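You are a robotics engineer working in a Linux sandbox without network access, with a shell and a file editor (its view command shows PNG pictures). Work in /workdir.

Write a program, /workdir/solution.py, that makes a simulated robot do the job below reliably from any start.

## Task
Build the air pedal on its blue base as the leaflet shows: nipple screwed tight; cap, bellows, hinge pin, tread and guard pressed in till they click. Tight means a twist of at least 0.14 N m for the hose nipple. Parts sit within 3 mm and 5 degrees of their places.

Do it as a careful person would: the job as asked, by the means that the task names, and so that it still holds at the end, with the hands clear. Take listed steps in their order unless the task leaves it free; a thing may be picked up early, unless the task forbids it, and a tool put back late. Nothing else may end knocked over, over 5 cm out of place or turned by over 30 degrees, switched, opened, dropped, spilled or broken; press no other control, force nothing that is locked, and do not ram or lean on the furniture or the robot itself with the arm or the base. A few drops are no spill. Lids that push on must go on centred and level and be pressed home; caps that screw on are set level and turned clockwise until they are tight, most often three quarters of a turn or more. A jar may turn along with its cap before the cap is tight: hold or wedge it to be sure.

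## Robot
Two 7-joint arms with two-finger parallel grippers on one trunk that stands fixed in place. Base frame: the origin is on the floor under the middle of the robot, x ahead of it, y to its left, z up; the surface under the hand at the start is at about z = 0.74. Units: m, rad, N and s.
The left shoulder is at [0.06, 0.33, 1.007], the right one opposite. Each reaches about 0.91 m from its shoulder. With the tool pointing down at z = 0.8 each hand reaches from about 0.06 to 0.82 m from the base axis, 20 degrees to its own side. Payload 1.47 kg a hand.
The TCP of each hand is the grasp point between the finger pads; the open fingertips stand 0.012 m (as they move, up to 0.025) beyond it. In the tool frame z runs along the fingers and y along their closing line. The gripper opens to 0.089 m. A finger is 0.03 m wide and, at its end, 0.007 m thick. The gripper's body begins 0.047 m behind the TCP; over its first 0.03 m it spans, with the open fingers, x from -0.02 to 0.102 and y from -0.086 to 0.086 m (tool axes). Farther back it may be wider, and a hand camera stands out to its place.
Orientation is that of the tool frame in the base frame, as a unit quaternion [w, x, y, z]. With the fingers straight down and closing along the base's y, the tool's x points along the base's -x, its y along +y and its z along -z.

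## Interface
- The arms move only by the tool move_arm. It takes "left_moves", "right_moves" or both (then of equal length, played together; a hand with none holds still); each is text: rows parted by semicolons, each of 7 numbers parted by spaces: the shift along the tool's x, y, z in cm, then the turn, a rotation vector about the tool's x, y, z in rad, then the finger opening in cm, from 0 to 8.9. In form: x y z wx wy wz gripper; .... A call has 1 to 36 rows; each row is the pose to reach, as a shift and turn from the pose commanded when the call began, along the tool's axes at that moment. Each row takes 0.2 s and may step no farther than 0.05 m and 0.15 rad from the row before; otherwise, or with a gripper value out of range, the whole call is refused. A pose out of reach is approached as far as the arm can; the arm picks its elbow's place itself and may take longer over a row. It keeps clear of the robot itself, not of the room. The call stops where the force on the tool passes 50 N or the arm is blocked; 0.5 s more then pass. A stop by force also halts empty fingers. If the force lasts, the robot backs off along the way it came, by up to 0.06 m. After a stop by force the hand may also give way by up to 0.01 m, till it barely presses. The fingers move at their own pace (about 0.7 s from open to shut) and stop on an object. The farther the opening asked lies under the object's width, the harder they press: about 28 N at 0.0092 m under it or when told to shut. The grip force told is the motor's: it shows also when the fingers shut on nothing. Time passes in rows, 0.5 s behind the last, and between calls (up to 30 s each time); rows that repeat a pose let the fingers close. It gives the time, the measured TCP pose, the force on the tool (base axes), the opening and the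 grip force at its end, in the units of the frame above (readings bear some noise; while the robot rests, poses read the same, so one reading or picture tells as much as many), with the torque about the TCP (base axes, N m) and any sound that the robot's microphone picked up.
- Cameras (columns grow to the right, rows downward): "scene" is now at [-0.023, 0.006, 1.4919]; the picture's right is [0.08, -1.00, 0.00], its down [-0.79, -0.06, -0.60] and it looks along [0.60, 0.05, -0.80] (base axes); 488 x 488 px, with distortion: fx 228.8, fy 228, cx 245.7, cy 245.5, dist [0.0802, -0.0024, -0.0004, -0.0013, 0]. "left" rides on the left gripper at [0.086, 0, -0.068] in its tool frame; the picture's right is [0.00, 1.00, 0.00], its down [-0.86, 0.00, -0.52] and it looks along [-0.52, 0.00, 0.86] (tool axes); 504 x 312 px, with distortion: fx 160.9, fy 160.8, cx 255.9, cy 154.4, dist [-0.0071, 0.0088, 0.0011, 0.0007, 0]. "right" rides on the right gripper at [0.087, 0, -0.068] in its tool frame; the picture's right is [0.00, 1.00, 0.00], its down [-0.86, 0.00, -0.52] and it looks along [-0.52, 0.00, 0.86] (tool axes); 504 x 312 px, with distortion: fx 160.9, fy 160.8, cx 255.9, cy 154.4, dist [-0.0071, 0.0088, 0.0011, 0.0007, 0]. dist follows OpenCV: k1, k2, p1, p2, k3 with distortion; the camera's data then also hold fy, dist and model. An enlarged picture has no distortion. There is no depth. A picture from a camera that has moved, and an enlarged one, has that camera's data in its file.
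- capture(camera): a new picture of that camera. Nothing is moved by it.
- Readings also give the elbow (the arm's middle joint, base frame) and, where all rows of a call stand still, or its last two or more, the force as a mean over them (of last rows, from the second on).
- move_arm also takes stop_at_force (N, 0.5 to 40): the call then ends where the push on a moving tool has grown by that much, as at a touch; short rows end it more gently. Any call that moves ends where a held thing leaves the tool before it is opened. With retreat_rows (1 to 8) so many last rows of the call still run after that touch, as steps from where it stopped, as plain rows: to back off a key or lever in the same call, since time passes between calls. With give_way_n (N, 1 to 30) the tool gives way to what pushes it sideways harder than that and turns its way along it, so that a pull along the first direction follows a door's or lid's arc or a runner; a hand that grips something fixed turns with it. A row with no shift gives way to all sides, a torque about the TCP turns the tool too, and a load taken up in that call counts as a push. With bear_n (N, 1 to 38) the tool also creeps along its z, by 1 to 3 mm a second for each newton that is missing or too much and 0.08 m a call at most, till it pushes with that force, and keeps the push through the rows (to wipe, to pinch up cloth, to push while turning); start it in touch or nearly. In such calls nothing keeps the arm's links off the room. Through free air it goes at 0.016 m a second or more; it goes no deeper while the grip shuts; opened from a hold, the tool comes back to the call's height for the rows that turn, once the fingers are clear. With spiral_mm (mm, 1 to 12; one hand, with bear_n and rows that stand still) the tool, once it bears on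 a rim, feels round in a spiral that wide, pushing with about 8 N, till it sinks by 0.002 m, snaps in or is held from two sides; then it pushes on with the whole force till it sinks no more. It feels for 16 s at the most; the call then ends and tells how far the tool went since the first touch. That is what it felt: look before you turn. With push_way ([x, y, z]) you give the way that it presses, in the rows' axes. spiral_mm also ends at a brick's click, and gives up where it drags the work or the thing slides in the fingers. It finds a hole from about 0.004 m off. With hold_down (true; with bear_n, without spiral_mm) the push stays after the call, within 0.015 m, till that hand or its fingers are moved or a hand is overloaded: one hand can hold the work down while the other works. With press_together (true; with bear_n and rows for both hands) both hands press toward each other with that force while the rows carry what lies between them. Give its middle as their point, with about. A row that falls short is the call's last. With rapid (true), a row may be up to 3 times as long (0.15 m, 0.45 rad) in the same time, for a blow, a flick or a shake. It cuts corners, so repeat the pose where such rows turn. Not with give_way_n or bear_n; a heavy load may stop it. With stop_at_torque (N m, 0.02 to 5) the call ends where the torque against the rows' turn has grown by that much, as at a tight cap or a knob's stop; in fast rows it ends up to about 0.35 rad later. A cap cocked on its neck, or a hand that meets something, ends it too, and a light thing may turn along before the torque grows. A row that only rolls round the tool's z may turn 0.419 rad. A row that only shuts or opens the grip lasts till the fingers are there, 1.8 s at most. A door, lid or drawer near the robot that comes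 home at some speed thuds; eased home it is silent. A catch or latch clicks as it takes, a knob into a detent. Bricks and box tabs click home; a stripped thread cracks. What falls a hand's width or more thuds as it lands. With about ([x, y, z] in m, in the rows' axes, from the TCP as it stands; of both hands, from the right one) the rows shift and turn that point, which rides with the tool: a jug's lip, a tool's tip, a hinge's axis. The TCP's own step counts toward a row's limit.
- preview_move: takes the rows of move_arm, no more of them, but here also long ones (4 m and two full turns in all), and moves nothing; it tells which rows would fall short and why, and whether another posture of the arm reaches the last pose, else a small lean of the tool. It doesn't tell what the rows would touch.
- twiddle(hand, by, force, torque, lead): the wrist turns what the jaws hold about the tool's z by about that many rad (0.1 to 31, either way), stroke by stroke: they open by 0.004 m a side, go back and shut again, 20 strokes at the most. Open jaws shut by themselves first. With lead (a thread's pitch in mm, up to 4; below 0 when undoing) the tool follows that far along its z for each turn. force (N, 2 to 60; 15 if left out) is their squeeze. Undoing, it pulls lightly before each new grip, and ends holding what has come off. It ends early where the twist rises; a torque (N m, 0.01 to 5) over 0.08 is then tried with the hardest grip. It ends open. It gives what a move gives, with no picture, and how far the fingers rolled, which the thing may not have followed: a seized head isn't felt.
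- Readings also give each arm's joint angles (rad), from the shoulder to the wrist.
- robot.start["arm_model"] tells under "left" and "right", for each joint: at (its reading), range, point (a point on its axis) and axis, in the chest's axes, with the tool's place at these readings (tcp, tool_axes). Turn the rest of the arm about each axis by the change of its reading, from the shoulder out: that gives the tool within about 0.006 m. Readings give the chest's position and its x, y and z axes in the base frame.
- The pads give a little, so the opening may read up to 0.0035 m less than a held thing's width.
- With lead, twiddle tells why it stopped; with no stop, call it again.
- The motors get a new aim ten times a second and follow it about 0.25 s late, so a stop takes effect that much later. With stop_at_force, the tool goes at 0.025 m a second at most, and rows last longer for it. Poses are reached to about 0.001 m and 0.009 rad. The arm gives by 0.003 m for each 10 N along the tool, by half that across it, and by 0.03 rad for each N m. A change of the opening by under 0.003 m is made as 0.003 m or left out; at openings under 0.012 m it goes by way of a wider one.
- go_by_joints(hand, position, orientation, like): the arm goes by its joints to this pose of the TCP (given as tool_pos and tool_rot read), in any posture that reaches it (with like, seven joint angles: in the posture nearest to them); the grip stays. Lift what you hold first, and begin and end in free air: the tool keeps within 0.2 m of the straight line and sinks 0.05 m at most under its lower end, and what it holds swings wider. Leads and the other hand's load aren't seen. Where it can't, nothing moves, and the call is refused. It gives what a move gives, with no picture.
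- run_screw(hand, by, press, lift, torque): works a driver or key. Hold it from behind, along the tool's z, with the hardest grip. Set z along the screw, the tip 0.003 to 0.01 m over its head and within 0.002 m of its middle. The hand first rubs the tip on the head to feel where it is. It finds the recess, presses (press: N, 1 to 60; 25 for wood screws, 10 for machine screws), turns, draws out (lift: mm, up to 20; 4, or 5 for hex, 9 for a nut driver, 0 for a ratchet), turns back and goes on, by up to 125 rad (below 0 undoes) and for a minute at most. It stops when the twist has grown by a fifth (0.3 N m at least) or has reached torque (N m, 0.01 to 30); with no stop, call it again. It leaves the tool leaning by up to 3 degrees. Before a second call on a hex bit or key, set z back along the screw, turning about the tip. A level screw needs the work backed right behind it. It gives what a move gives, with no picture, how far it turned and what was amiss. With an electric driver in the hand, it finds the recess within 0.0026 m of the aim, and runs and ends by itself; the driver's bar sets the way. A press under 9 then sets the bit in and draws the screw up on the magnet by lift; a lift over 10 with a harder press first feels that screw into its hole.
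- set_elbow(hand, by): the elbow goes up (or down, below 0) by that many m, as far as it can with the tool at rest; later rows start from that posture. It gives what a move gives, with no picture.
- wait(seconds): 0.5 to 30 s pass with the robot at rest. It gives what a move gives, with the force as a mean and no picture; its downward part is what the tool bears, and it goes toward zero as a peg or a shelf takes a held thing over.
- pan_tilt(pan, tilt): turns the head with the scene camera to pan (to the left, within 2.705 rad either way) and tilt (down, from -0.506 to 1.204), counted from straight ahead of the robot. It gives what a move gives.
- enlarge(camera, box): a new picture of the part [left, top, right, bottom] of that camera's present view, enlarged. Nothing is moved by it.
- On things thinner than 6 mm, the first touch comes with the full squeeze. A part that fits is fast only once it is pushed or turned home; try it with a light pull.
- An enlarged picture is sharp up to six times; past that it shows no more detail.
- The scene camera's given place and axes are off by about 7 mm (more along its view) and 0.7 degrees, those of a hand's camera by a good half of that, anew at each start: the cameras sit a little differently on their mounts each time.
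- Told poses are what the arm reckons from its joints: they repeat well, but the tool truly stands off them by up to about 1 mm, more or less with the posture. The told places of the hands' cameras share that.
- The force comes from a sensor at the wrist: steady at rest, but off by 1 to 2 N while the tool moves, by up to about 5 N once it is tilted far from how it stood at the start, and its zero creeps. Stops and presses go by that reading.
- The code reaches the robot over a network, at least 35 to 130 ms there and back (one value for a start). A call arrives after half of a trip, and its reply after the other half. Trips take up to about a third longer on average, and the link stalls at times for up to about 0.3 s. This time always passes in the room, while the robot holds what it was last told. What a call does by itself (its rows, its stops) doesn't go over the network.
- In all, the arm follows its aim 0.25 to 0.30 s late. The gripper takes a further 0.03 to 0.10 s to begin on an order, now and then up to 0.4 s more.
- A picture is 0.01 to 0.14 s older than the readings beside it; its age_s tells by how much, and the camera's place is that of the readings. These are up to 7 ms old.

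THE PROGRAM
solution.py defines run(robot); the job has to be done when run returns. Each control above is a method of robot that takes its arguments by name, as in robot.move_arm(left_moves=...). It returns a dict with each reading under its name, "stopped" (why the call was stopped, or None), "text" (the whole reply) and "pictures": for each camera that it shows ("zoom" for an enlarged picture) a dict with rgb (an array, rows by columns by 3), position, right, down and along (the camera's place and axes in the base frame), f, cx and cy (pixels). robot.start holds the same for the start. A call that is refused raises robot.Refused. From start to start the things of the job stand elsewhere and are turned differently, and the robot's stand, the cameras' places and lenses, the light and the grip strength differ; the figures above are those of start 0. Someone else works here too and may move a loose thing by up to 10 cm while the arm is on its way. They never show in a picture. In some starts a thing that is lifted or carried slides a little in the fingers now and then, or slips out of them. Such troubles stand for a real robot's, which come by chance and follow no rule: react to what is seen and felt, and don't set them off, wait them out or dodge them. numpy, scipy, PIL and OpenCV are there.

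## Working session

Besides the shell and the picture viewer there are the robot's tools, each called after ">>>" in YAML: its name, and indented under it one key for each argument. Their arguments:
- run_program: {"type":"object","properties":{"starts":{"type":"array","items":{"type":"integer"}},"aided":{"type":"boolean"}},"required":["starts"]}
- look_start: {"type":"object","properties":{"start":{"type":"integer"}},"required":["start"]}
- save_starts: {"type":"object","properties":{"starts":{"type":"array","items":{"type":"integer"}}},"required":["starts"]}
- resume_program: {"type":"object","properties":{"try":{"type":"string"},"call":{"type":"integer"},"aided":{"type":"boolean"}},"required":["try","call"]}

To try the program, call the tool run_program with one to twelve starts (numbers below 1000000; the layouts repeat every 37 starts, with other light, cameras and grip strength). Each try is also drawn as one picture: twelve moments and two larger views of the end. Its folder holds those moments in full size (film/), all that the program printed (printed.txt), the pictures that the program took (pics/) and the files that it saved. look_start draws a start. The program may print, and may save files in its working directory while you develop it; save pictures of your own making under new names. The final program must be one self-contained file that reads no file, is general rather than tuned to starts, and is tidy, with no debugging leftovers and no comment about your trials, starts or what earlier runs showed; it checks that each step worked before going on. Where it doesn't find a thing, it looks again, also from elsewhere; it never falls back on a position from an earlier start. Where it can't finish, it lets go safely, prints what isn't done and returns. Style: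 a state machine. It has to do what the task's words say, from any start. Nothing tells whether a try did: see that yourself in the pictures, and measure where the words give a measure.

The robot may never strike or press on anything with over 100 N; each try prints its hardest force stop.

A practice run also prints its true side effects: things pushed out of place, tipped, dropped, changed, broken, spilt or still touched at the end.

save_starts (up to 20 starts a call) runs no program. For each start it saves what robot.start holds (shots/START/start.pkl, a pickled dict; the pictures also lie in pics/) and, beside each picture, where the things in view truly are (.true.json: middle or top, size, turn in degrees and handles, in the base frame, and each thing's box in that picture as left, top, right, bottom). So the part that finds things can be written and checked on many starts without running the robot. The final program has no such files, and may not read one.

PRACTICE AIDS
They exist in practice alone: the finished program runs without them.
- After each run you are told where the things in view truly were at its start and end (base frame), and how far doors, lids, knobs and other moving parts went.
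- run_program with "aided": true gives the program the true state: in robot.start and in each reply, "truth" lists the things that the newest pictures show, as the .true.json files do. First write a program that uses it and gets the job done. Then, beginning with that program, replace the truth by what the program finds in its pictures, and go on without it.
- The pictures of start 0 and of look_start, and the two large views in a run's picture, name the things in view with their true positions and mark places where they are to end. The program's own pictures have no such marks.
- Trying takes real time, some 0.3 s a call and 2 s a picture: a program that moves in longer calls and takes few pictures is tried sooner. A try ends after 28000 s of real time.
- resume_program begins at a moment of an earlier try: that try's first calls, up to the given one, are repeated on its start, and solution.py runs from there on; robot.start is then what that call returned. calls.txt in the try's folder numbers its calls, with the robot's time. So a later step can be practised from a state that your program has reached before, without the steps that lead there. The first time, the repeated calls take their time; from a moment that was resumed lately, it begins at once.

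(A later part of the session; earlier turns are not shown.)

>>> run_program:
  starts: [0,18,19,20,22,23,24,25,27,28,29,31]
  aided: true

```text
start 0: the program ran to its end; ended at 673 s after 534 calls; force stops 0; side effects: none; picture: runs/040_start0/film.png
truly, at the start (base frame, m): return spring middle [0.729, 0.003, 0.755], turned -79.0 degrees; return spring middle [0.673, -0.165, 0.755], turned -70.0 degrees; pedal treadle middle [0.663, 0.154, 0.753], turned 91.0 degrees; hose nipple middle [0.471, -0.1, 0.752], turned -156.0 degrees; dust cap middle [0.429, -0.05, 0.747], turned -69.0 degrees; air bellows middle [0.416, 0.058, 0.755], turned -24.0 degrees; hinge pin middle [0.51, -0.241, 0.757], turned -40.0 degrees; ribbed tread middle [0.389, 0.177, 0.746], turned 147.0 degrees; toe guard middle [0.661, 0.289, 0.765], turned -36.0 degrees; tread rest middle [0.54, 0.235, 0.748], turned -90.0 degrees; pedal base middle [0.594, 0.0, 0.763], turned -90.0 degrees; pedal parts board middle [0.54, -0.23, 0.75], turned -51.0 degrees; shaft cap middle [0.532, 0.464, 0.756], turned -90.0 degrees
truly, at the end (base frame, m): return spring middle [0.609, 0.014, 0.766], turned -13.0 degrees; return spring middle [0.609, -0.011, 0.766], turned -94.0 degrees; pedal treadle middle [0.571, 0.003, 0.772], turned -91.0 degrees; hose nipple middle [0.673, 0.001, 0.772], turned 158.0 degrees; dust cap middle [0.673, 0.001, 0.785], turned -137.0 degrees; air bellows middle [0.565, 0.003, 0.766], turned -4.0 degrees; hinge pin middle [0.52, -0.003, 0.772], turned -171.0 degrees; ribbed tread middle [0.578, 0.003, 0.787], turned -92.0 degrees; toe guard middle [0.62, 0.002, 0.799], turned 89.0 degrees; belt pulley middle [0.403, 0.505, 0.749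], turned -90.0 degrees; carbon brush middle [0.47, 0.541, 0.756], turned -95.0 degrees; cooling fan middle [0.405, 0.6, 0.746], turned -90.0 degrees; bearing board middle [0.5, 0.545, 0.75], turned -90.0 degrees; shaft cap middle [0.532, 0.464, 0.756], turned -90.0 degrees; carbon brush middle [0.47, 0.614, 0.756], turned -85.0 degrees; shaft collar middle [0.532, 0.518, 0.756], turned -90.0 degrees
fitted: the nipple
fitted: the cap
fitted: the bellows
fitted: the spring
fitted: the spring
fitted: the treadle
fitted: the pin
fitted: the tread
fitted: the guard
The air pedal is built.

start 18: the program ran to its end; ended at 780 s after 588 calls; force stops 0; side effects: none; picture: runs/040_start18/film.png
truly, at the start (base frame, m): return spring middle [0.721, -0.274, 0.755], turned 12.0 degrees; return spring middle [0.599, -0.149, 0.755], turned 62.0 degrees; pedal treadle middle [0.728, 0.171, 0.753], turned -81.0 degrees; hose nipple middle [0.84, 0.095, 0.752], turned 83.0 degrees; dust cap middle [0.593, -0.231, 0.747], turned -151.0 degrees; air bellows middle [0.512, 0.039, 0.755], turned 179.0 degrees; hinge pin middle [0.755, -0.131, 0.757], turned -85.0 degrees; ribbed tread middle [0.668, 0.345, 0.755], turned 112.0 degrees; toe guard middle [0.513, 0.188, 0.765], turned -69.0 degrees; green motor wire middle [0.676, -0.459, 0.748]; black motor wire middle [0.698, -0.475, 0.75]; white motor wire middle [0.719, -0.49, 0.753]; green spade terminal middle [0.609, -0.536, 0.743], turned -180.0 degrees; black spade terminal middle [0.649, -0.536, 0.743], turned -180.0 degrees; white spade terminal middle [0.689, -0.536, 0.743], turned -180.0 degrees; bench motor cord middle [0.851, -0.359, 0.753]
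truly, at the end (base frame, m): return spring middle [0.706, 0.038, 0.766], turned 168.0 degrees; return spring middle [0.706, 0.063, 0.766], turned 150.0 degrees; pedal treadle middle [0.669, 0.052, 0.772], turned -91.0 degrees; hose nipple middle [0.771, 0.049, 0.772], turned -145.0 degrees; dust cap middle [0.771, 0.049, 0.786], turned -154.0 degrees; air bellows middle [0.663, 0.052, 0.766], turned -163.0 degrees; hinge pin middle [0.618, 0.046, 0.772], turned -101.0 degrees; ribbed tread middle [0.675, 0.052, 0.787], turned 89.0 degrees; toe guard middle [0.718, 0.05, 0.799], turned 89.0 degrees; belt pulley middle [0.503, 0.555, 0.749], turned -90.0 degrees; cooling fan middle [0.505, 0.65, 0.746], turned -90.0 degrees; carbon brush middle [0.57, 0.591, 0.756], turned -95.0 degrees; green spade terminal middle [0.609, -0.536, 0.743], turned -180.0 degrees; shaft cap middle [0.632, 0.514, 0.756], turned -90.0 degrees; bearing board middle [0.6, 0.595, 0.75], turned -90.0 degrees; carbon brush middle [0.57, 0.664, 0.756], turned -85.0 degrees
TAKE: the fingers have missed the nipple
fitted: the nipple
fitted: the cap
fitted: the bellows
fitted: the spring
fitted: the spring
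fitted: the treadle
fitted: the pin
fitted: the tread
fitted: the guard
The air pedal is built.

start 19: the program ran to its end; ended at 699 s after 542 calls; force stops 0; side effects: none; picture: runs/040_start19/film.png
truly, at the start (base frame, m): return spring middle [0.563, -0.267, 0.755], turned -18.0 degrees; return spring middle [0.595, -0.086, 0.755], turned -80.0 degrees; pedal treadle middle [0.632, 0.181, 0.753], turned -102.0 degrees; hose nipple middle [0.52, -0.002, 0.752], turned 95.0 degrees; dust cap middle [0.458, -0.045, 0.747], turned -49.0 degrees; air bellows middle [0.424, 0.114, 0.755], turned -93.0 degrees; hinge pin middle [0.662, -0.143, 0.757], turned -67.0 degrees; ribbed tread middle [0.672, 0.351, 0.746], turned 49.0 degrees; toe guard middle [0.824, 0.326, 0.765], turned -20.0 degrees; pedal parts board middle [0.694, -0.148, 0.75], turned -78.0 degrees; pedal base middle [0.644, 0.05, 0.763], turned -90.0 degrees; tread rest middle [0.59, 0.285, 0.748], turned -90.0 degrees; green motor wire middle [0.626, -0.459, 0.748]
truly, at the end (base frame, m): return spring middle [0.658, 0.039, 0.766], turned -42.0 degrees; return spring middle [0.659, 0.065, 0.766], turned 7.0 degrees; pedal treadle middle [0.622, 0.054, 0.772], turned -91.0 degrees; hose nipple middle [0.724, 0.051, 0.772], turned 168.0 degrees; dust cap middle [0.724, 0.051, 0.786], turned 89.0 degrees; air bellows middle [0.616, 0.054, 0.766], turned 175.0 degrees; hinge pin middle [0.571, 0.047, 0.772], turned -2.0 degrees; ribbed tread middle [0.628, 0.053, 0.787], turned 89.0 degrees; toe guard middle [0.671, 0.052, 0.799], turned 89.0 degrees; belt pulley middle [0.453, 0.555, 0.749], turned -90.0 degrees; carbon brush middle [0.52, 0.591, 0.756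], turned -95.0 degrees; cooling fan middle [0.455, 0.65, 0.746], turned -90.0 degrees; green spade terminal middle [0.559, -0.536, 0.743], turned -180.0 degrees; shaft cap middle [0.582, 0.514, 0.756], turned -90.0 degrees; bearing board middle [0.55, 0.595, 0.75], turned -90.0 degrees; shaft collar middle [0.582, 0.568, 0.756], turned -90.0 degrees
fitted: the nipple
fitted: the cap
fitted: the bellows
fitted: the spring
fitted: the spring
fitted: the treadle
fitted: the pin
fitted: the tread
fitted: the guard
The air pedal is built.

start 20: the program ran to its end; ended at 766 s after 599 calls; force stops 0; side effects: none; picture: runs/040_start20/film.png
truly, at the start (base frame, m): return spring middle [0.437, -0.137, 0.755], turned 110.0 degrees; return spring middle [0.5, -0.086, 0.755], turned -81.0 degrees; pedal treadle middle [0.732, 0.248, 0.753], turned -97.0 degrees; hose nipple middle [0.616, -0.003, 0.752], turned -68.0 degrees; dust cap middle [0.668, 0.004, 0.747], turned 173.0 degrees; air bellows middle [0.491, 0.081, 0.755], turned -156.0 degrees; hinge pin middle [0.73, -0.137, 0.757], turned -89.0 degrees; ribbed tread middle [0.487, 0.355, 0.746], turned 2.0 degrees; toe guard middle [0.795, 0.404, 0.765], turned -80.0 degrees; tread rest middle [0.64, 0.335, 0.748], turned -90.0 degrees; pedal base middle [0.694, 0.1, 0.763], turned -90.0 degrees; pedal parts board middle [0.758, -0.153, 0.75], turned -100.0 degrees
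truly, at the end (base frame, m): return spring middle [0.708, 0.09, 0.766], turned 86.0 degrees; return spring middle [0.709, 0.116, 0.766], turned -174.0 degrees; pedal treadle middle [0.671, 0.103, 0.772], turned -91.0 degrees; hose nipple middle [0.773, 0.102, 0.772], turned -158.0 degrees; dust cap middle [0.773, 0.101, 0.786], turned -159.0 degrees; air bellows middle [0.665, 0.104, 0.766], turned 5.0 degrees; hinge pin middle [0.62, 0.098, 0.772], turned -177.0 degrees; ribbed tread middle [0.677, 0.103, 0.787], turned -92.0 degrees; toe guard middle [0.72, 0.103, 0.799], turned 89.0 degrees; belt pulley middle [0.503, 0.605, 0.749], turned -90.0 degrees; green spade terminal middle [0.609, -0.486, 0.743], turned -180.0 degrees; carbon brush middle [0.57, 0.641, 0.756], turned -95.0 degrees; cooling fan middle [0.505, 0.7, 0.746], turned -90.0 degrees; shaft cap middle [0.632, 0.564, 0.756], turned -90.0 degrees; black spade terminal middle [0.649, -0.486, 0.743], turned -180.0 degrees; bearing board middle [0.6, 0.645, 0.75], turned -90.0 degrees
fitted: the nipple
fitted: the cap
TAKE: the bellows has been moved
fitted: the bellows
fitted: the spring
fitted: the spring
fitted: the treadle
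fitted: the pin
fitted: the tread
fitted: the guard
The air pedal is built.

start 22: the program ran to its end; ended at 694 s after 514 calls; force stops 0; side effects: none; picture: runs/040_start22/film.png
truly, at the start (base frame, m): return spring middle [0.464, -0.128, 0.755], turned 39.0 degrees; return spring middle [0.718, -0.004, 0.755], turned -1.0 degrees; pedal treadle middle [0.675, 0.214, 0.753], turned -92.0 degrees; hose nipple middle [0.59, -0.295, 0.752], turned 74.0 degrees; dust cap middle [0.43, 0.116, 0.747], turned 94.0 degrees; air bellows middle [0.368, 0.127, 0.755], turned 54.0 degrees; hinge pin middle [0.638, -0.126, 0.757], turned -72.0 degrees; ribbed tread middle [0.4, 0.3, 0.746], turned 25.0 degrees; toe guard middle [0.747, 0.377, 0.765], turned -100.0 degrees; tread rest middle [0.54, 0.285, 0.748], turned -90.0 degrees; pedal parts board middle [0.669, -0.133, 0.75], turned -82.0 degrees; pedal base middle [0.594, 0.05, 0.763], turned -90.0 degrees; shaft cap middle [0.532, 0.514, 0.756], turned -90.0 degrees
truly, at the end (base frame, m): return spring middle [0.61, 0.064, 0.766], turned -53.0 degrees; pedal treadle middle [0.572, 0.052, 0.772], turned -91.0 degrees; hose nipple middle [0.674, 0.05, 0.772], turned -92.0 degrees; dust cap middle [0.674, 0.05, 0.785], turned -93.0 degrees; air bellows middle [0.566, 0.053, 0.766], turned -80.0 degrees; hinge pin middle [0.521, 0.047, 0.772], turned -176.0 degrees; ribbed tread middle [0.578, 0.052, 0.787], turned 89.0 degrees; toe guard middle [0.621, 0.051, 0.799], turned 89.0 degrees; belt pulley middle [0.403, 0.555, 0.749], turned -90.0 degrees; carbon brush middle [0.47, 0.591, 0.756], turned -95.0 degrees; shaft cap middle [0.532, 0.514, 0.756], turned -90.0 degrees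; green spade terminal middle [0.509, -0.536, 0.743], turned -180.0 degrees; cooling fan middle [0.405, 0.65, 0.746], turned -90.0 degrees; shaft collar middle [0.532, 0.568, 0.756], turned -90.0 degrees; bearing board middle [0.5, 0.595, 0.75], turned -90.0 degrees; black spade terminal middle [0.549, -0.536, 0.743], turned -180.0 degrees
fitted: the nipple
fitted: the cap
fitted: the bellows
fitted: the spring
fitted: the spring
fitted: the treadle
fitted: the pin
fitted: the tread
fitted: the guard
The air pedal is built.

start 23: the program ran to its end; ended at 678 s after 531 calls; force stops 0; side effects: none; picture: runs/040_start23/film.png
truly, at the start (base frame, m): return spring middle [0.393, 0.0, 0.755], turned -65.0 degrees; return spring middle [0.496, -0.343, 0.755], turned -159.0 degrees; pedal treadle middle [0.631, 0.174, 0.753], turned 3.0 degrees; hose nipple middle [0.735, -0.089, 0.752], turned 154.0 degrees; dust cap middle [0.5, -0.222, 0.747], turned 66.0 degrees; air bellows middle [0.402, -0.137, 0.755], turned 80.0 degrees; hinge pin middle [0.57, -0.24, 0.757], turned -69.0 degrees; ribbed tread middle [0.475, 0.168, 0.757], turned -10.0 degrees; toe guard middle [0.746, 0.24, 0.765], turned 142.0 degrees; pedal parts board middle [0.602, -0.246, 0.75], turned -80.0 degrees; pedal base middle [0.594, -0.05, 0.763], turned -90.0 degrees; tread rest middle [0.494, 0.146, 0.748], turned -85.0 degrees; shaft cap middle [0.532, 0.414, 0.756], turned -90.0 degrees; motor armature middle [0.66, 0.43, 0.854], turned -90.0 degrees; belt pulley middle [0.403, 0.455, 0.749], turned -90.0 degrees; bench motor cord middle [0.751, -0.459, 0.753]
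truly, at the end (base frame, m): return spring middle [0.609, -0.035, 0.766], turned -157.0 degrees; return spring middle [0.607, -0.06, 0.766], turned -49.0 degrees; pedal treadle middle [0.571, -0.046, 0.772], turned -92.0 degrees; hose nipple middle [0.673, -0.05, 0.772], turned 133.0 degrees; dust cap middle [0.673, -0.05, 0.785], turned -93.0 degrees; air bellows middle [0.565, -0.046, 0.766], turned -147.0 degrees; hinge pin middle [0.52, -0.052, 0.772], turned -173.0 degrees; ribbed tread middle [0.577, -0.046, 0.787], turned -92.0 degrees; toe guard middle [0.62, -0.048, 0.799], turned 88.0 degrees; belt pulley middle [0.403, 0.455, 0.749], turned -90.0 degrees; cooling fan middle [0.405, 0.55, 0.746], turned -90.0 degrees; carbon brush middle [0.47, 0.491, 0.756], turned -95.0 degrees; carbon brush middle [0.47, 0.564, 0.756], turned -85.0 degrees; bearing board middle [0.5, 0.495, 0.75], turned -90.0 degrees; shaft collar middle [0.532, 0.468, 0.756], turned -90.0 degrees; ball bearing middle [0.532, 0.522, 0.759], turned -90.0 degrees
fitted: the nipple
fitted: the cap
fitted: the bellows
fitted: the spring
fitted: the spring
fitted: the treadle
fitted: the pin
fitted: the tread
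fitted: the guard
The air pedal is built.

start 24: the program ran to its end; ended at 681 s after 537 calls; force stops 0; side effects: none; picture: runs/040_start24/film.png
truly, at the start (base frame, m): return spring middle [0.431, -0.329, 0.755], turned 70.0 degrees; return spring middle [0.573, -0.161, 0.755], turned -120.0 degrees; pedal treadle middle [0.659, 0.07, 0.753], turned 86.0 degrees; hose nipple middle [0.6, -0.382, 0.752], turned -166.0 degrees; dust cap middle [0.512, -0.134, 0.747], turned -59.0 degrees; air bellows middle [0.687, 0.145, 0.755], turned -15.0 degrees; hinge pin middle [0.7, -0.258, 0.757], turned -75.0 degrees; ribbed tread middle [0.439, -0.032, 0.746], turned 10.0 degrees; toe guard middle [0.738, 0.241, 0.765], turned 12.0 degrees; tread rest middle [0.59, 0.185, 0.748], turned -90.0 degrees; pedal parts board middle [0.731, -0.267, 0.75], turned -85.0 degrees; pedal base middle [0.644, -0.05, 0.763], turned -90.0 degrees; shaft cap middle [0.582, 0.414, 0.756], turned -90.0 degrees; green motor wire middle [0.626, -0.559, 0.748]; belt pulley middle [0.453, 0.455, 0.749], turned -90.0 degrees; black motor wire middle [0.648, -0.575, 0.75]
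truly, at the end (base frame, m): return spring middle [0.657, -0.061, 0.766], turned 68.0 degrees; return spring middle [0.657, -0.035, 0.766], turned -31.0 degrees; pedal treadle middle [0.621, -0.046, 0.772], turned -92.0 degrees; hose nipple middle [0.723, -0.05, 0.772], turned -92.0 degrees; dust cap middle [0.723, -0.05, 0.785], turned 134.0 degrees; air bellows middle [0.615, -0.046, 0.766], turned 119.0 degrees; hinge pin middle [0.569, -0.052, 0.772], turned -175.0 degrees; ribbed tread middle [0.627, -0.046, 0.787], turned 88.0 degrees; toe guard middle [0.67, -0.048, 0.799], turned 88.0 degrees; belt pulley middle [0.453, 0.455, 0.749], turned -90.0 degrees; cooling fan middle [0.455, 0.55, 0.746], turned -90.0 degrees; carbon brush middle [0.52, 0.491, 0.756], turned -95.0 degrees; carbon brush middle [0.52, 0.564, 0.756], turned -85.0 degrees; bearing board middle [0.55, 0.495, 0.75], turned -90.0 degrees; shaft collar middle [0.582, 0.468, 0.756], turned -90.0 degrees; ball bearing middle [0.582, 0.522, 0.759], turned -90.0 degrees
fitted: the nipple
fitted: the cap
fitted: the bellows
fitted: the spring
fitted: the spring
fitted: the treadle
fitted: the pin
fitted: the tread
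fitted: the guard
The air pedal is built.

start 25: the program ran to its end; ended at 788 s after 609 calls; force stops 0; side effects: none; picture: runs/040_start25/film.png
truly, at the start (base frame, m): return spring middle [0.523, -0.104, 0.755], turned 42.0 degrees; return spring middle [0.46, -0.002, 0.755], turned 83.0 degrees; pedal treadle middle [0.686, 0.133, 0.753], turned -111.0 degrees; hose nipple middle [0.621, -0.354, 0.752], turned -5.0 degrees; dust cap middle [0.423, 0.021, 0.747], turned -151.0 degrees; air bellows middle [0.421, 0.318, 0.755], turned -46.0 degrees; hinge pin middle [0.634, -0.183, 0.757], turned -63.0 degrees; ribbed tread middle [0.407, 0.137, 0.746], turned -165.0 degrees; toe guard middle [0.793, 0.269, 0.765], turned 152.0 degrees; tread rest middle [0.59, 0.235, 0.748], turned -90.0 degrees; shaft cap middle [0.582, 0.464, 0.756], turned -90.0 degrees; belt pulley middle [0.453, 0.505, 0.749], turned -90.0 degrees; motor armature middle [0.71, 0.48, 0.854], turned -90.0 degrees; carbon brush middle [0.52, 0.541, 0.756], turned -95.0 degrees; shaft collar middle [0.582, 0.518, 0.756], turned -90.0 degrees; bearing board middle [0.55, 0.545, 0.75], turned -90.0 degrees
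truly, at the end (base frame, m): return spring middle [0.657, 0.015, 0.766], turned 130.0 degrees; return spring middle [0.657, -0.011, 0.766], turned -119.0 degrees; pedal treadle middle [0.62, 0.004, 0.772], turned -91.0 degrees; hose nipple middle [0.722, 0.001, 0.772], turned 146.0 degrees; dust cap middle [0.723, 0.001, 0.786], turned 133.0 degrees; air bellows middle [0.614, 0.004, 0.766], turned -136.0 degrees; hinge pin middle [0.569, -0.002, 0.772], turned -180.0 degrees; ribbed tread middle [0.627, 0.004, 0.787], turned 88.0 degrees; toe guard middle [0.669, 0.002, 0.799], turned 89.0 degrees; belt pulley middle [0.453, 0.505, 0.749], turned -90.0 degrees; cooling fan middle [0.455, 0.6, 0.746], turned -90.0 degrees; carbon brush middle [0.52, 0.541, 0.756], turned -95.0 degrees; carbon brush middle [0.52, 0.614, 0.756], turned -85.0 degrees; bearing board middle [0.55, 0.545, 0.75], turned -90.0 degrees; shaft cap middle [0.582, 0.464, 0.756], turned -90.0 degrees; shaft collar middle [0.582, 0.518, 0.756], turned -90.0 degrees
fitted: the nipple
fitted: the cap
fitted: the bellows
fitted: the spring
fitted: the spring
fitted: the treadle
fitted: the pin
fitted: the tread
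fitted: the guard
The air pedal is built.

start 27: the program ran to its end; ended at 743 s after 551 calls; force stops 0; side effects: none; picture: runs/040_start27/film.png
truly, at the start (base frame, m): return spring middle [0.743, -0.294, 0.755], turned -52.0 degrees; return spring middle [0.711, -0.138, 0.755], turned 155.0 degrees; pedal treadle middle [0.65, 0.058, 0.753], turned -91.0 degrees; hose nipple middle [0.636, -0.392, 0.752], turned 52.0 degrees; dust cap middle [0.507, -0.151, 0.747], turned 30.0 degrees; air bellows middle [0.407, -0.186, 0.755], turned 17.0 degrees; hinge pin middle [0.62, -0.262, 0.757], turned -74.0 degrees; ribbed tread middle [0.521, 0.083, 0.746], turned 41.0 degrees; toe guard middle [0.698, 0.205, 0.765], turned -50.0 degrees; tread rest middle [0.54, 0.185, 0.748], turned -90.0 degrees; pedal base middle [0.594, -0.05, 0.763], turned -90.0 degrees; pedal parts board middle [0.651, -0.27, 0.75], turned -85.0 degrees; green motor wire middle [0.576, -0.559, 0.748]; black motor wire middle [0.598, -0.575, 0.75]; shaft cap middle [0.532, 0.414, 0.756], turned -90.0 degrees; motor armature middle [0.66, 0.43, 0.854], turned -90.0 degrees
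truly, at the end (base frame, m): return spring middle [0.608, -0.035, 0.766], turned -8.0 degrees; pedal treadle middle [0.571, -0.047, 0.772], turned -91.0 degrees; hose nipple middle [0.673, -0.049, 0.772], turned -149.0 degrees; dust cap middle [0.673, -0.049, 0.786], turned 87.0 degrees; air bellows middle [0.565, -0.046, 0.766], turned -26.0 degrees; hinge pin middle [0.52, -0.053, 0.772], turned 178.0 degrees; ribbed tread middle [0.577, -0.048, 0.787], turned 88.0 degrees; toe guard middle [0.62, -0.048, 0.799], turned 89.0 degrees; belt pulley middle [0.403, 0.455, 0.749], turned -90.0 degrees; cooling fan middle [0.405, 0.55, 0.746], turned -90.0 degrees; carbon brush middle [0.47, 0.491, 0.756], turned -95.0 degrees; carbon brush middle [0.47, 0.564, 0.756], turned -85.0 degrees; bearing board middle [0.5, 0.495, 0.75], turned -90.0 degrees; shaft collar middle [0.532, 0.468, 0.756], turned -90.0 degrees; ball bearing middle [0.532, 0.522, 0.759], turned -90.0 degrees; shaft cap middle [0.532, 0.414, 0.756], turned -90.0 degrees
fitted: the nipple
fitted: the cap
TAKE: the bellows has been moved
fitted: the bellows
fitted: the spring
fitted: the spring
fitted: the treadle
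fitted: the pin
fitted: the tread
fitted: the guard
The air pedal is built.

start 28: the program ran to its end; ended at 1484 s after 802 calls; force stops 0; side effects: none; picture: runs/040_start28/film.png
truly, at the start (base frame, m): return spring middle [0.401, -0.23, 0.755], turned 44.0 degrees; return spring middle [0.729, -0.1, 0.755], turned 161.0 degrees; pedal treadle middle [0.726, 0.405, 0.753], turned 111.0 degrees; hose nipple middle [0.563, -0.253, 0.752], turned 103.0 degrees; dust cap middle [0.504, -0.136, 0.747], turned -65.0 degrees; air bellows middle [0.449, -0.091, 0.755], turned -110.0 degrees; hinge pin middle [0.612, -0.106, 0.757], turned -81.0 degrees; ribbed tread middle [0.412, 0.066, 0.746], turned 7.0 degrees; toe guard middle [0.503, 0.447, 0.765], turned -28.0 degrees; tread rest middle [0.54, 0.335, 0.748], turned -90.0 degrees; pedal parts board middle [0.642, -0.118, 0.75], turned -91.0 degrees; shaft cap middle [0.532, 0.564, 0.756], turned -90.0 degrees; motor armature middle [0.66, 0.58, 0.854], turned -90.0 degrees; green motor wire middle [0.576, -0.409, 0.748]; pedal base middle [0.594, 0.1, 0.763], turned -90.0 degrees; belt pulley middle [0.403, 0.605, 0.749], turned -90.0 degrees
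truly, at the end (base frame, m): return spring middle [0.574, -0.094, 0.748], turned -161.0 degrees; return spring middle [0.607, 0.113, 0.766], turned 160.0 degrees; pedal treadle middle [0.726, 0.405, 0.753], turned 111.0 degrees; hose nipple middle [0.673, 0.1, 0.772], turned 157.0 degrees; dust cap middle [0.673, 0.1, 0.785], turned -135.0 degrees; air bellows middle [0.565, 0.1, 0.766], turned 73.0 degrees; hinge pin middle [0.612, -0.106, 0.757], turned -77.0 degrees; ribbed tread middle [0.412, 0.066, 0.746], turned 7.0 degrees; toe guard middle [0.503, 0.447, 0.765], turned -28.0 degrees; belt pulley middle [0.403, 0.605, 0.749], turned -90.0 degrees; green spade terminal middle [0.509, -0.486, 0.743], turned -180.0 degrees; carbon brush middle [0.47, 0.641, 0.756], turned -95.0 degrees; shaft cap middle [0.532, 0.564, 0.756], turned -90.0 degrees; black spade terminal middle [0.549, -0.486, 0.743], turned -180.0 degrees; shaft collar middle [0.532, 0.618, 0.756], turned -90.0 degrees; cooling fan middle [0.405, 0.7, 0.746], turned -90.0 degrees
fitted: the nipple
fitted: the cap
fitted: the bellows
TAKE: the spring has slipped out
SEAT: the left arm was stopped: stopped (left hand): the held thing left the tool; the commanded pose is now the measured one
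fitted: the spring
Not done: spring, treadle, pin, tread, guard

start 29: the program ran to its end; ended at 663 s after 512 calls; force stops 0; side effects: none; picture: runs/040_start29/film.png
truly, at the start (base frame, m): return spring middle [0.473, -0.212, 0.755], turned 123.0 degrees; return spring middle [0.521, -0.312, 0.755], turned 156.0 degrees; pedal treadle middle [0.67, 0.109, 0.753], turned -54.0 degrees; hose nipple middle [0.561, -0.172, 0.752], turned 174.0 degrees; dust cap middle [0.577, -0.224, 0.747], turned -131.0 degrees; air bellows middle [0.526, 0.075, 0.755], turned -60.0 degrees; hinge pin middle [0.659, -0.291, 0.757], turned -69.0 degrees; ribbed tread middle [0.378, 0.194, 0.752], turned 177.0 degrees; toe guard middle [0.673, 0.259, 0.765], turned -25.0 degrees; tread rest middle [0.411, 0.127, 0.748], turned -111.0 degrees; pedal base middle [0.594, -0.05, 0.763], turned -90.0 degrees; shaft cap middle [0.532, 0.414, 0.756], turned -90.0 degrees; pedal parts board middle [0.691, -0.297, 0.75], turned -80.0 degrees; motor armature middle [0.66, 0.43, 0.854], turned -90.0 degrees; belt pulley middle [0.403, 0.455, 0.749], turned -90.0 degrees; shaft collar middle [0.532, 0.468, 0.756], turned -90.0 degrees
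truly, at the end (base frame, m): return spring middle [0.608, -0.037, 0.766], turned -148.0 degrees; return spring middle [0.609, -0.063, 0.766], turned 133.0 degrees; pedal treadle middle [0.571, -0.05, 0.772], turned -90.0 degrees; hose nipple middle [0.673, -0.05, 0.772], turned 156.0 degrees; dust cap middle [0.673, -0.05, 0.785], turned 99.0 degrees; air bellows middle [0.565, -0.049, 0.766], turned -151.0 degrees; hinge pin middle [0.52, -0.056, 0.772], turned -177.0 degrees; ribbed tread middle [0.578, -0.05, 0.787], turned 90.0 degrees; toe guard middle [0.62, -0.05, 0.799], turned 90.0 degrees; belt pulley middle [0.403, 0.455, 0.749], turned -90.0 degrees; cooling fan middle [0.405, 0.55, 0.746], turned -90.0 degrees; carbon brush middle [0.47, 0.491, 0.756], turned -95.0 degrees; carbon brush middle [0.47, 0.564, 0.756], turned -85.0 degrees; bearing board middle [0.5, 0.495, 0.75], turned -90.0 degrees; shaft collar middle [0.532, 0.468, 0.756], turned -90.0 degrees; ball bearing middle [0.532, 0.522, 0.759], turned -90.0 degrees
fitted: the nipple
TAKE: the cap has been moved
fitted: the cap
fitted: the bellows
fitted: the spring
fitted: the spring
fitted: the treadle
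fitted: the pin
fitted: the tread
fitted: the guard
The air pedal is built.

start 31: the program ran to its end; ended at 707 s after 531 calls; force stops 0; side effects: none; picture: runs/040_start31/film.png
truly, at the start (base frame, m): return spring middle [0.832, -0.147, 0.755], turned 141.0 degrees; return spring middle [0.739, -0.283, 0.755], turned -22.0 degrees; pedal treadle middle [0.744, 0.146, 0.753], turned 82.0 degrees; hose nipple middle [0.626, -0.298, 0.752], turned 146.0 degrees; dust cap middle [0.58, -0.275, 0.747], turned -91.0 degrees; air bellows middle [0.549, -0.07, 0.755], turned -14.0 degrees; hinge pin middle [0.696, -0.152, 0.757], turned -90.0 degrees; ribbed tread middle [0.536, 0.127, 0.746], turned 19.0 degrees; toe guard middle [0.784, 0.277, 0.765], turned -75.0 degrees; tread rest middle [0.64, 0.235, 0.748], turned -90.0 degrees; shaft cap middle [0.632, 0.464, 0.756], turned -90.0 degrees; belt pulley middle [0.503, 0.505, 0.749], turned -90.0 degrees; carbon brush middle [0.57, 0.541, 0.756], turned -95.0 degrees; shaft collar middle [0.632, 0.518, 0.756], turned -90.0 degrees; motor armature middle [0.76, 0.48, 0.854], turned -90.0 degrees; pedal base middle [0.694, 0.0, 0.763], turned -90.0 degrees
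truly, at the end (base frame, m): return spring middle [0.707, -0.009, 0.766], turned -155.0 degrees; return spring middle [0.708, 0.015, 0.766], turned 20.0 degrees; pedal treadle middle [0.67, 0.005, 0.772], turned -92.0 degrees; hose nipple middle [0.772, 0.0, 0.772], turned 133.0 degrees; dust cap middle [0.772, 0.0, 0.786], turned 134.0 degrees; air bellows middle [0.664, 0.005, 0.766], turned -82.0 degrees; hinge pin middle [0.619, 0.0, 0.772], turned -6.0 degrees; ribbed tread middle [0.677, 0.005, 0.787], turned -93.0 degrees; toe guard middle [0.719, 0.003, 0.799], turned 88.0 degrees; belt pulley middle [0.503, 0.505, 0.749], turned -90.0 degrees; cooling fan middle [0.505, 0.6, 0.746], turned -90.0 degrees; carbon brush middle [0.57, 0.541, 0.756], turned -95.0 degrees; carbon brush middle [0.57, 0.614, 0.756], turned -85.0 degrees; bearing board middle [0.6, 0.545, 0.75], turned -90.0 degrees; shaft cap middle [0.632, 0.464, 0.756], turned -90.0 degrees; shaft collar middle [0.632, 0.518, 0.756], turned -90.0 degrees
fitted: the nipple
fitted: the cap
fitted: the bellows
fitted: the spring
fitted: the spring
fitted: the treadle
fitted: the pin
fitted: the tread
fitted: the guard
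The air pedal is built.
```

```bash
cd /workdir; grep -n -E "^[A-Z!]|plan|seek|shove" runs/040_start28/log.txt | sed -n '/step 3/,$p' | cut -c1-170 | head -130
```

```text
362:SURVEY step 3 spring  [calls 199 views 50 real 472s] l tilt 0 yaw 20 camv
365:TAKE step 3 spring  [calls 200 views 52 real 476s] l tilt 0 yaw 90 camv
366:   plan spring left cost 0.41 w 17 tilt 13 yaw 112 cam^ 
373:   seek v52 left spring 1.18 at [401.4 -229.7 755.4] moved [-1.0 3.1 0.6][-0.1 -0.0 0.0]
383:!! SETBACK the spring has slipped out
384:RECOVER step 3 spring  [calls 209 views 54 real 499s] l tilt 14 yaw 112 cam^
387:SURVEY step 3 spring  [calls 211 views 54 real 500s] l tilt 14 yaw 112 cam^
391:   seek v56 scene spring 1.23 at [387.9 -190.1 754.8] moved [0.7 -0.2 0.1][0.0 0.0 0.0]
392:TAKE step 3 spring  [calls 213 views 57 real 510s] l tilt 0 yaw 89 camv
393:   plan spring left cost 0.41 w 17 tilt 14 yaw 135 camv 
400:   seek v57 left spring 1.10 at [387.1 -187.1 755.2] moved [-0.8 3.0 0.4][0.0 -0.0 -0.0]
410:SEAT step 3 spring  [calls 222 views 59 real 534s] l tilt 14 yaw 135 camv
412:!! SETBACK the left arm was stopped: stopped (left hand): the held thing left the tool; the commanded pose is now the measured one
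413:RECOVER step 3 spring  [calls 223 views 59 real 538s] l tilt 14 yaw 94 camv
416:SURVEY step 3 spring  [calls 225 views 59 real 539s] l tilt 13 yaw 94 camv
419:   seek v61 scene board 0.78 at [643.6 -119.9 750.5] moved [-1.2 -0.3 0.0][-0.0 0.0 -1.3]
420:   seek v62 scene spring 0.93 at [576.7 -96.7 748.3] moved [-0.4 -0.4 -0.0][-0.0 -0.0 3.9]
421:TAKE step 3 spring  [calls 226 views 63 real 550s] l tilt 0 yaw 89 camv
422:   plan spring right cost 0.42 w 17 tilt 13 yaw -134 cam^ 
429:   seek v63 right spring 1.19 at [729.9 -100.7 755.4] moved [-0.8 1.1 0.6][0.0 -0.1 0.0]
440:SEAT step 3 spring  [calls 234 views 65 real 569s] r tilt 14 yaw -135 cam^
472:CONFIRM step 3 spring  [calls 253 views 67 real 601s] r tilt 13 yaw -135 cam^
478:SURVEY step 4 spring  [calls 253 views 68 real 603s] l tilt 0 yaw 89 camv
481:TAKE step 4 spring  [calls 254 views 70 real 610s] l tilt 0 yaw 89 camv
482:   plan spring left cost inf w 17 tilt 90 yaw 133 camv 
483:SHOVE step 4 spring  [calls 254 views 70 real 611s] l tilt 0 yaw 89 camv
489:   seek v70 right spring 0.91 at [575.5 -95.5 748.2] moved [-1.2 1.2 -0.0][0.0 0.0 0.3]
490:   plan spring left cost inf w 17 tilt 89 yaw -80 camv 
491:   shove right tilt 42 yaw 68 camv [-25.0 -43.3 0.0]
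500:SURVEY step 4 spring  [calls 264 views 71 real 652s] r tilt 42 yaw 68 camv
504:   seek v73 scene spring 0.94 at [576.5 -96.7 748.3] moved [1.0 -1.2 0.0][0.0 0.0 0.0]
505:TAKE step 4 spring  [calls 266 views 74 real 668s] r tilt 0 yaw -90 camv
506:   plan spring left cost inf w 17 tilt 89 yaw -92 camv 
507:SHOVE step 4 spring  [calls 266 views 74 real 669s] r tilt 0 yaw -90 camv
513:   seek v74 right spring 0.91 at [575.5 -95.6 748.2] moved [-1.0 1.1 -0.1][0.0 0.0 0.2]
514:   plan spring left cost inf w 17 tilt 89 yaw -83 camv 
515:   shove right tilt 42 yaw 68 camv [-25.0 -43.3 0.0]
524:SURVEY step 4 spring  [calls 276 views 75 real 716s] r tilt 42 yaw 68 camv
528:   seek v77 scene spring 0.95 at [576.5 -96.6 748.3] moved [1.0 -1.1 0.1][0.0 0.0 -0.1]
529:TAKE step 4 spring  [calls 278 views 78 real 730s] r tilt 0 yaw -89 camv
530:   plan spring left cost inf w 17 tilt 89 yaw -89 camv 
531:SHOVE step 4 spring  [calls 278 views 78 real 731s] r tilt 0 yaw -89 camv
537:   seek v78 right spring 0.90 at [575.4 -95.6 748.2] moved [-1.1 1.0 -0.1][-0.0 -0.0 -0.0]
538:   plan spring left cost inf w 17 tilt 89 yaw -90 camv 
539:   shove right tilt 42 yaw 68 camv [-25.0 -43.3 0.0]
548:SURVEY step 4 spring  [calls 288 views 79 real 775s] r tilt 41 yaw 68 camv
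552:   seek v81 scene spring 0.95 at [576.6 -96.7 748.3] moved [1.1 -1.0 0.1][0.0 0.0 0.0]
553:TAKE step 4 spring  [calls 290 views 82 real 791s] r tilt 0 yaw -89 camv
554:   plan spring left cost inf w 17 tilt 89 yaw -94 camv 
555:SHOVE step 4 spring  [calls 290 views 82 real 791s] r tilt 0 yaw -89 camv
561:   seek v82 right spring 0.90 at [575.7 -95.0 748.2] moved [-0.9 1.6 -0.1][0.0 0.0 0.1]
562:   plan spring left cost inf w 17 tilt 89 yaw -88 camv 
563:   shove right tilt 42 yaw 68 camv [-25.0 -43.3 0.0]
572:SURVEY step 4 spring  [calls 300 views 83 real 840s] r tilt 42 yaw 68 camv
576:   seek v85 scene spring 0.95 at [576.5 -96.7 748.3] moved [0.9 -1.7 0.1][0.0 0.0 -0.8]
577:TAKE step 4 spring  [calls 302 views 86 real 857s] r tilt 0 yaw -90 camv
578:   plan spring left cost inf w 17 tilt 89 yaw -88 camv 
579:SHOVE step 4 spring  [calls 302 views 86 real 857s] r tilt 0 yaw -90 camv
585:   seek v86 right spring 0.92 at [575.3 -95.3 748.2] moved [-1.3 1.4 -0.1][0.0 0.0 0.6]
586:   plan spring left cost inf w 17 tilt 89 yaw -84 camv 
587:   shove right tilt 42 yaw 68 camv [-25.0 -43.3 0.0]
596:SURVEY step 4 spring  [calls 312 views 87 real 905s] r tilt 42 yaw 68 camv
600:   seek v89 scene spring 0.95 at [576.6 -96.6 748.3] moved [1.3 -1.3 0.1][0.0 -0.0 0.2]
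601:TAKE step 4 spring  [calls 314 views 90 real 923s] r tilt 0 yaw -90 camv
602:   plan spring left cost inf w 17 tilt 89 yaw -87 camv 
603:SHOVE step 4 spring  [calls 314 views 90 real 923s] r tilt 0 yaw -90 camv
609:   seek v90 right spring 0.89 at [575.3 -95.3 748.2] moved [-1.3 1.3 -0.1][-0.1 -0.0 -0.2]
610:   plan spring left cost inf w 17 tilt 89 yaw -135 camv 
611:   shove right tilt 42 yaw 68 camv [-25.0 -43.3 0.0]
620:SURVEY step 4 spring  [calls 324 views 91 real 973s] r tilt 41 yaw 68 camv
624:   seek v93 scene spring 0.95 at [576.6 -96.7 748.3] moved [1.3 -1.3 0.1][0.0 0.0 0.0]
625:TAKE step 4 spring  [calls 326 views 94 real 989s] r tilt 0 yaw -89 camv
626:   plan spring left cost inf w 17 tilt 89 yaw -134 camv 
627:SHOVE step 4 spring  [calls 326 views 94 real 990s] r tilt 0 yaw -89 camv
633:   seek v94 right spring 0.91 at [575.6 -95.3 748.1] moved [-1.0 1.3 -0.1][0.0 0.0 0.1]
634:   plan spring left cost inf w 17 tilt 89 yaw -122 camv 
635:   shove right tilt 42 yaw 68 camv [-25.0 -43.3 0.0]
644:SURVEY step 4 spring  [calls 336 views 95 real 1034s] r tilt 42 yaw 68 camv
648:   seek v97 scene spring 0.95 at [576.5 -96.7 748.3] moved [0.9 -1.4 0.1][0.0 0.0 -0.1]
649:TAKE step 4 spring  [calls 338 views 98 real 1047s] r tilt 0 yaw -90 camv
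650:   plan spring left cost inf w 17 tilt 89 yaw -124 camv 
651:SHOVE step 4 spring  [calls 338 views 98 real 1047s] r tilt 0 yaw -90 camv
657:   seek v98 right spring 0.91 at [575.4 -95.2 748.1] moved [-1.1 1.4 -0.2][-0.0 -0.0 0.1]
658:   plan spring left cost inf w 17 tilt 89 yaw -148 camv 
659:   shove right tilt 42 yaw 68 camv [-25.0 -43.3 0.0]
668:SURVEY step 4 spring  [calls 348 views 99 real 1091s] r tilt 42 yaw 68 camv
672:   seek v101 scene spring 0.95 at [576.6 -96.6 748.3] moved [1.1 -1.4 0.2][0.0 0.0 -0.0]
673:TAKE step 4 spring  [calls 350 views 102 real 1108s] r tilt 0 yaw -89 camv
674:   plan spring left cost inf w 17 tilt 89 yaw -145 camv 
675:SHOVE step 4 spring  [calls 350 views 102 real 1109s] r tilt 0 yaw -89 camv
681:   seek v102 right spring 0.89 at [575.5 -95.5 748.2] moved [-1.1 1.1 -0.1][0.0 0.0 -0.2]
682:   plan spring left cost inf w 17 tilt 89 yaw -142 camv 
683:   shove right tilt 42 yaw 68 camv [-25.0 -43.3 0.0]
692:SURVEY step 4 spring  [calls 360 views 103 real 1165s] r tilt 42 yaw 68 camv
696:   seek v105 scene spring 0.95 at [576.6 -96.7 748.3] moved [1.1 -1.2 0.1][0.0 0.0 0.2]
697:TAKE step 4 spring  [calls 362 views 106 real 1185s] r tilt 0 yaw -90 camv
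698:   plan spring left cost inf w 17 tilt 89 yaw -143 camv 
699:SHOVE step 4 spring  [calls 362 views 106 real 1185s] r tilt 0 yaw -90 camv
705:   seek v106 right spring 0.90 at [575.5 -95.4 748.0] moved [-1.1 1.3 -0.2][-0.0 -0.0 0.0]
706:   plan spring left cost inf w 17 tilt 90 yaw -167 camv 
707:   shove right tilt 42 yaw 68 camv [-25.0 -43.3 0.0]
716:SURVEY step 4 spring  [calls 372 views 107 real 1244s] r tilt 42 yaw 68 camv
720:   seek v109 scene spring 0.95 at [576.6 -96.7 748.3] moved [1.1 -1.3 0.2][0.0 0.0 0.1]
721:TAKE step 4 spring  [calls 374 views 110 real 1260s] r tilt 0 yaw -89 camv
722:   plan spring left cost inf w 17 tilt 90 yaw -163 camv 
723:SHOVE step 4 spring  [calls 374 views 110 real 1260s] r tilt 0 yaw -89 camv
729:   seek v110 right spring 0.91 at [575.5 -95.6 748.2] moved [-1.1 1.1 -0.1][0.0 0.0 -0.0]
730:   plan spring left cost inf w 17 tilt 89 yaw -148 camv 
731:   shove right tilt 42 yaw 68 camv [-25.0 -43.3 0.0]
740:SURVEY step 4 spring  [calls 384 views 111 real 1313s] r tilt 42 yaw 68 camv
744:   seek v113 scene spring 0.94 at [576.5 -96.6 748.3] moved [1.1 -1.0 0.1][0.0 0.0 -0.1]
745:TAKE step 4 spring  [calls 386 views 114 real 1329s] r tilt 0 yaw -90 camv
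746:   plan spring left cost inf w 17 tilt 89 yaw -144 camv 
747:SHOVE step 4 spring  [calls 386 views 114 real 1329s] r tilt 0 yaw -90 camv
753:   seek v114 right spring 0.90 at [575.5 -95.5 748.1] moved [-1.1 1.1 -0.2][0.0 0.0 0.1]
754:   plan spring left cost inf w 17 tilt 89 yaw -139 camv 
755:   shove right tilt 42 yaw 68 camv [-25.0 -43.3 0.0]
764:SURVEY step 4 spring  [calls 396 views 115 real 1387s] r tilt 42 yaw 68 camv
768:   seek v117 scene spring 0.94 at [576.5 -96.7 748.3] moved [1.0 -1.1 0.2][0.0 0.0 -0.1]
769:TAKE step 4 spring  [calls 398 views 118 real 1400s] r tilt 0 yaw -89 camv
770:   plan spring left cost inf w 17 tilt 89 yaw -136 camv 
771:SHOVE step 4 spring  [calls 398 views 118 real 1400s] r tilt 0 yaw -89 camv
777:   seek v118 right spring 0.91 at [575.6 -95.6 748.2] moved [-0.9 1.1 -0.1][-0.0 -0.0 -0.2]
778:   plan spring left cost inf w 17 tilt 89 yaw -156 camv 
779:   shove right tilt 42 yaw 68 camv [-25.0 -43.3 0.0]
788:SURVEY step 4 spring  [calls 408 views 119 real 1470s] r tilt 42 yaw 68 camv
792:   seek v121 scene spring 0.94 at [576.5 -96.7 748.3] moved [1.0 -1.1 0.1][0.0 0.0 0.1]
793:TAKE step 4 spring  [calls 410 views 122 real 1490s] r tilt 0 yaw -89 camv
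794:   plan spring left cost inf w 17 tilt 89 yaw -154 camv 
795:SHOVE step 4 spring  [calls 410 views 122 real 1490s] r tilt 0 yaw -89 camv
```

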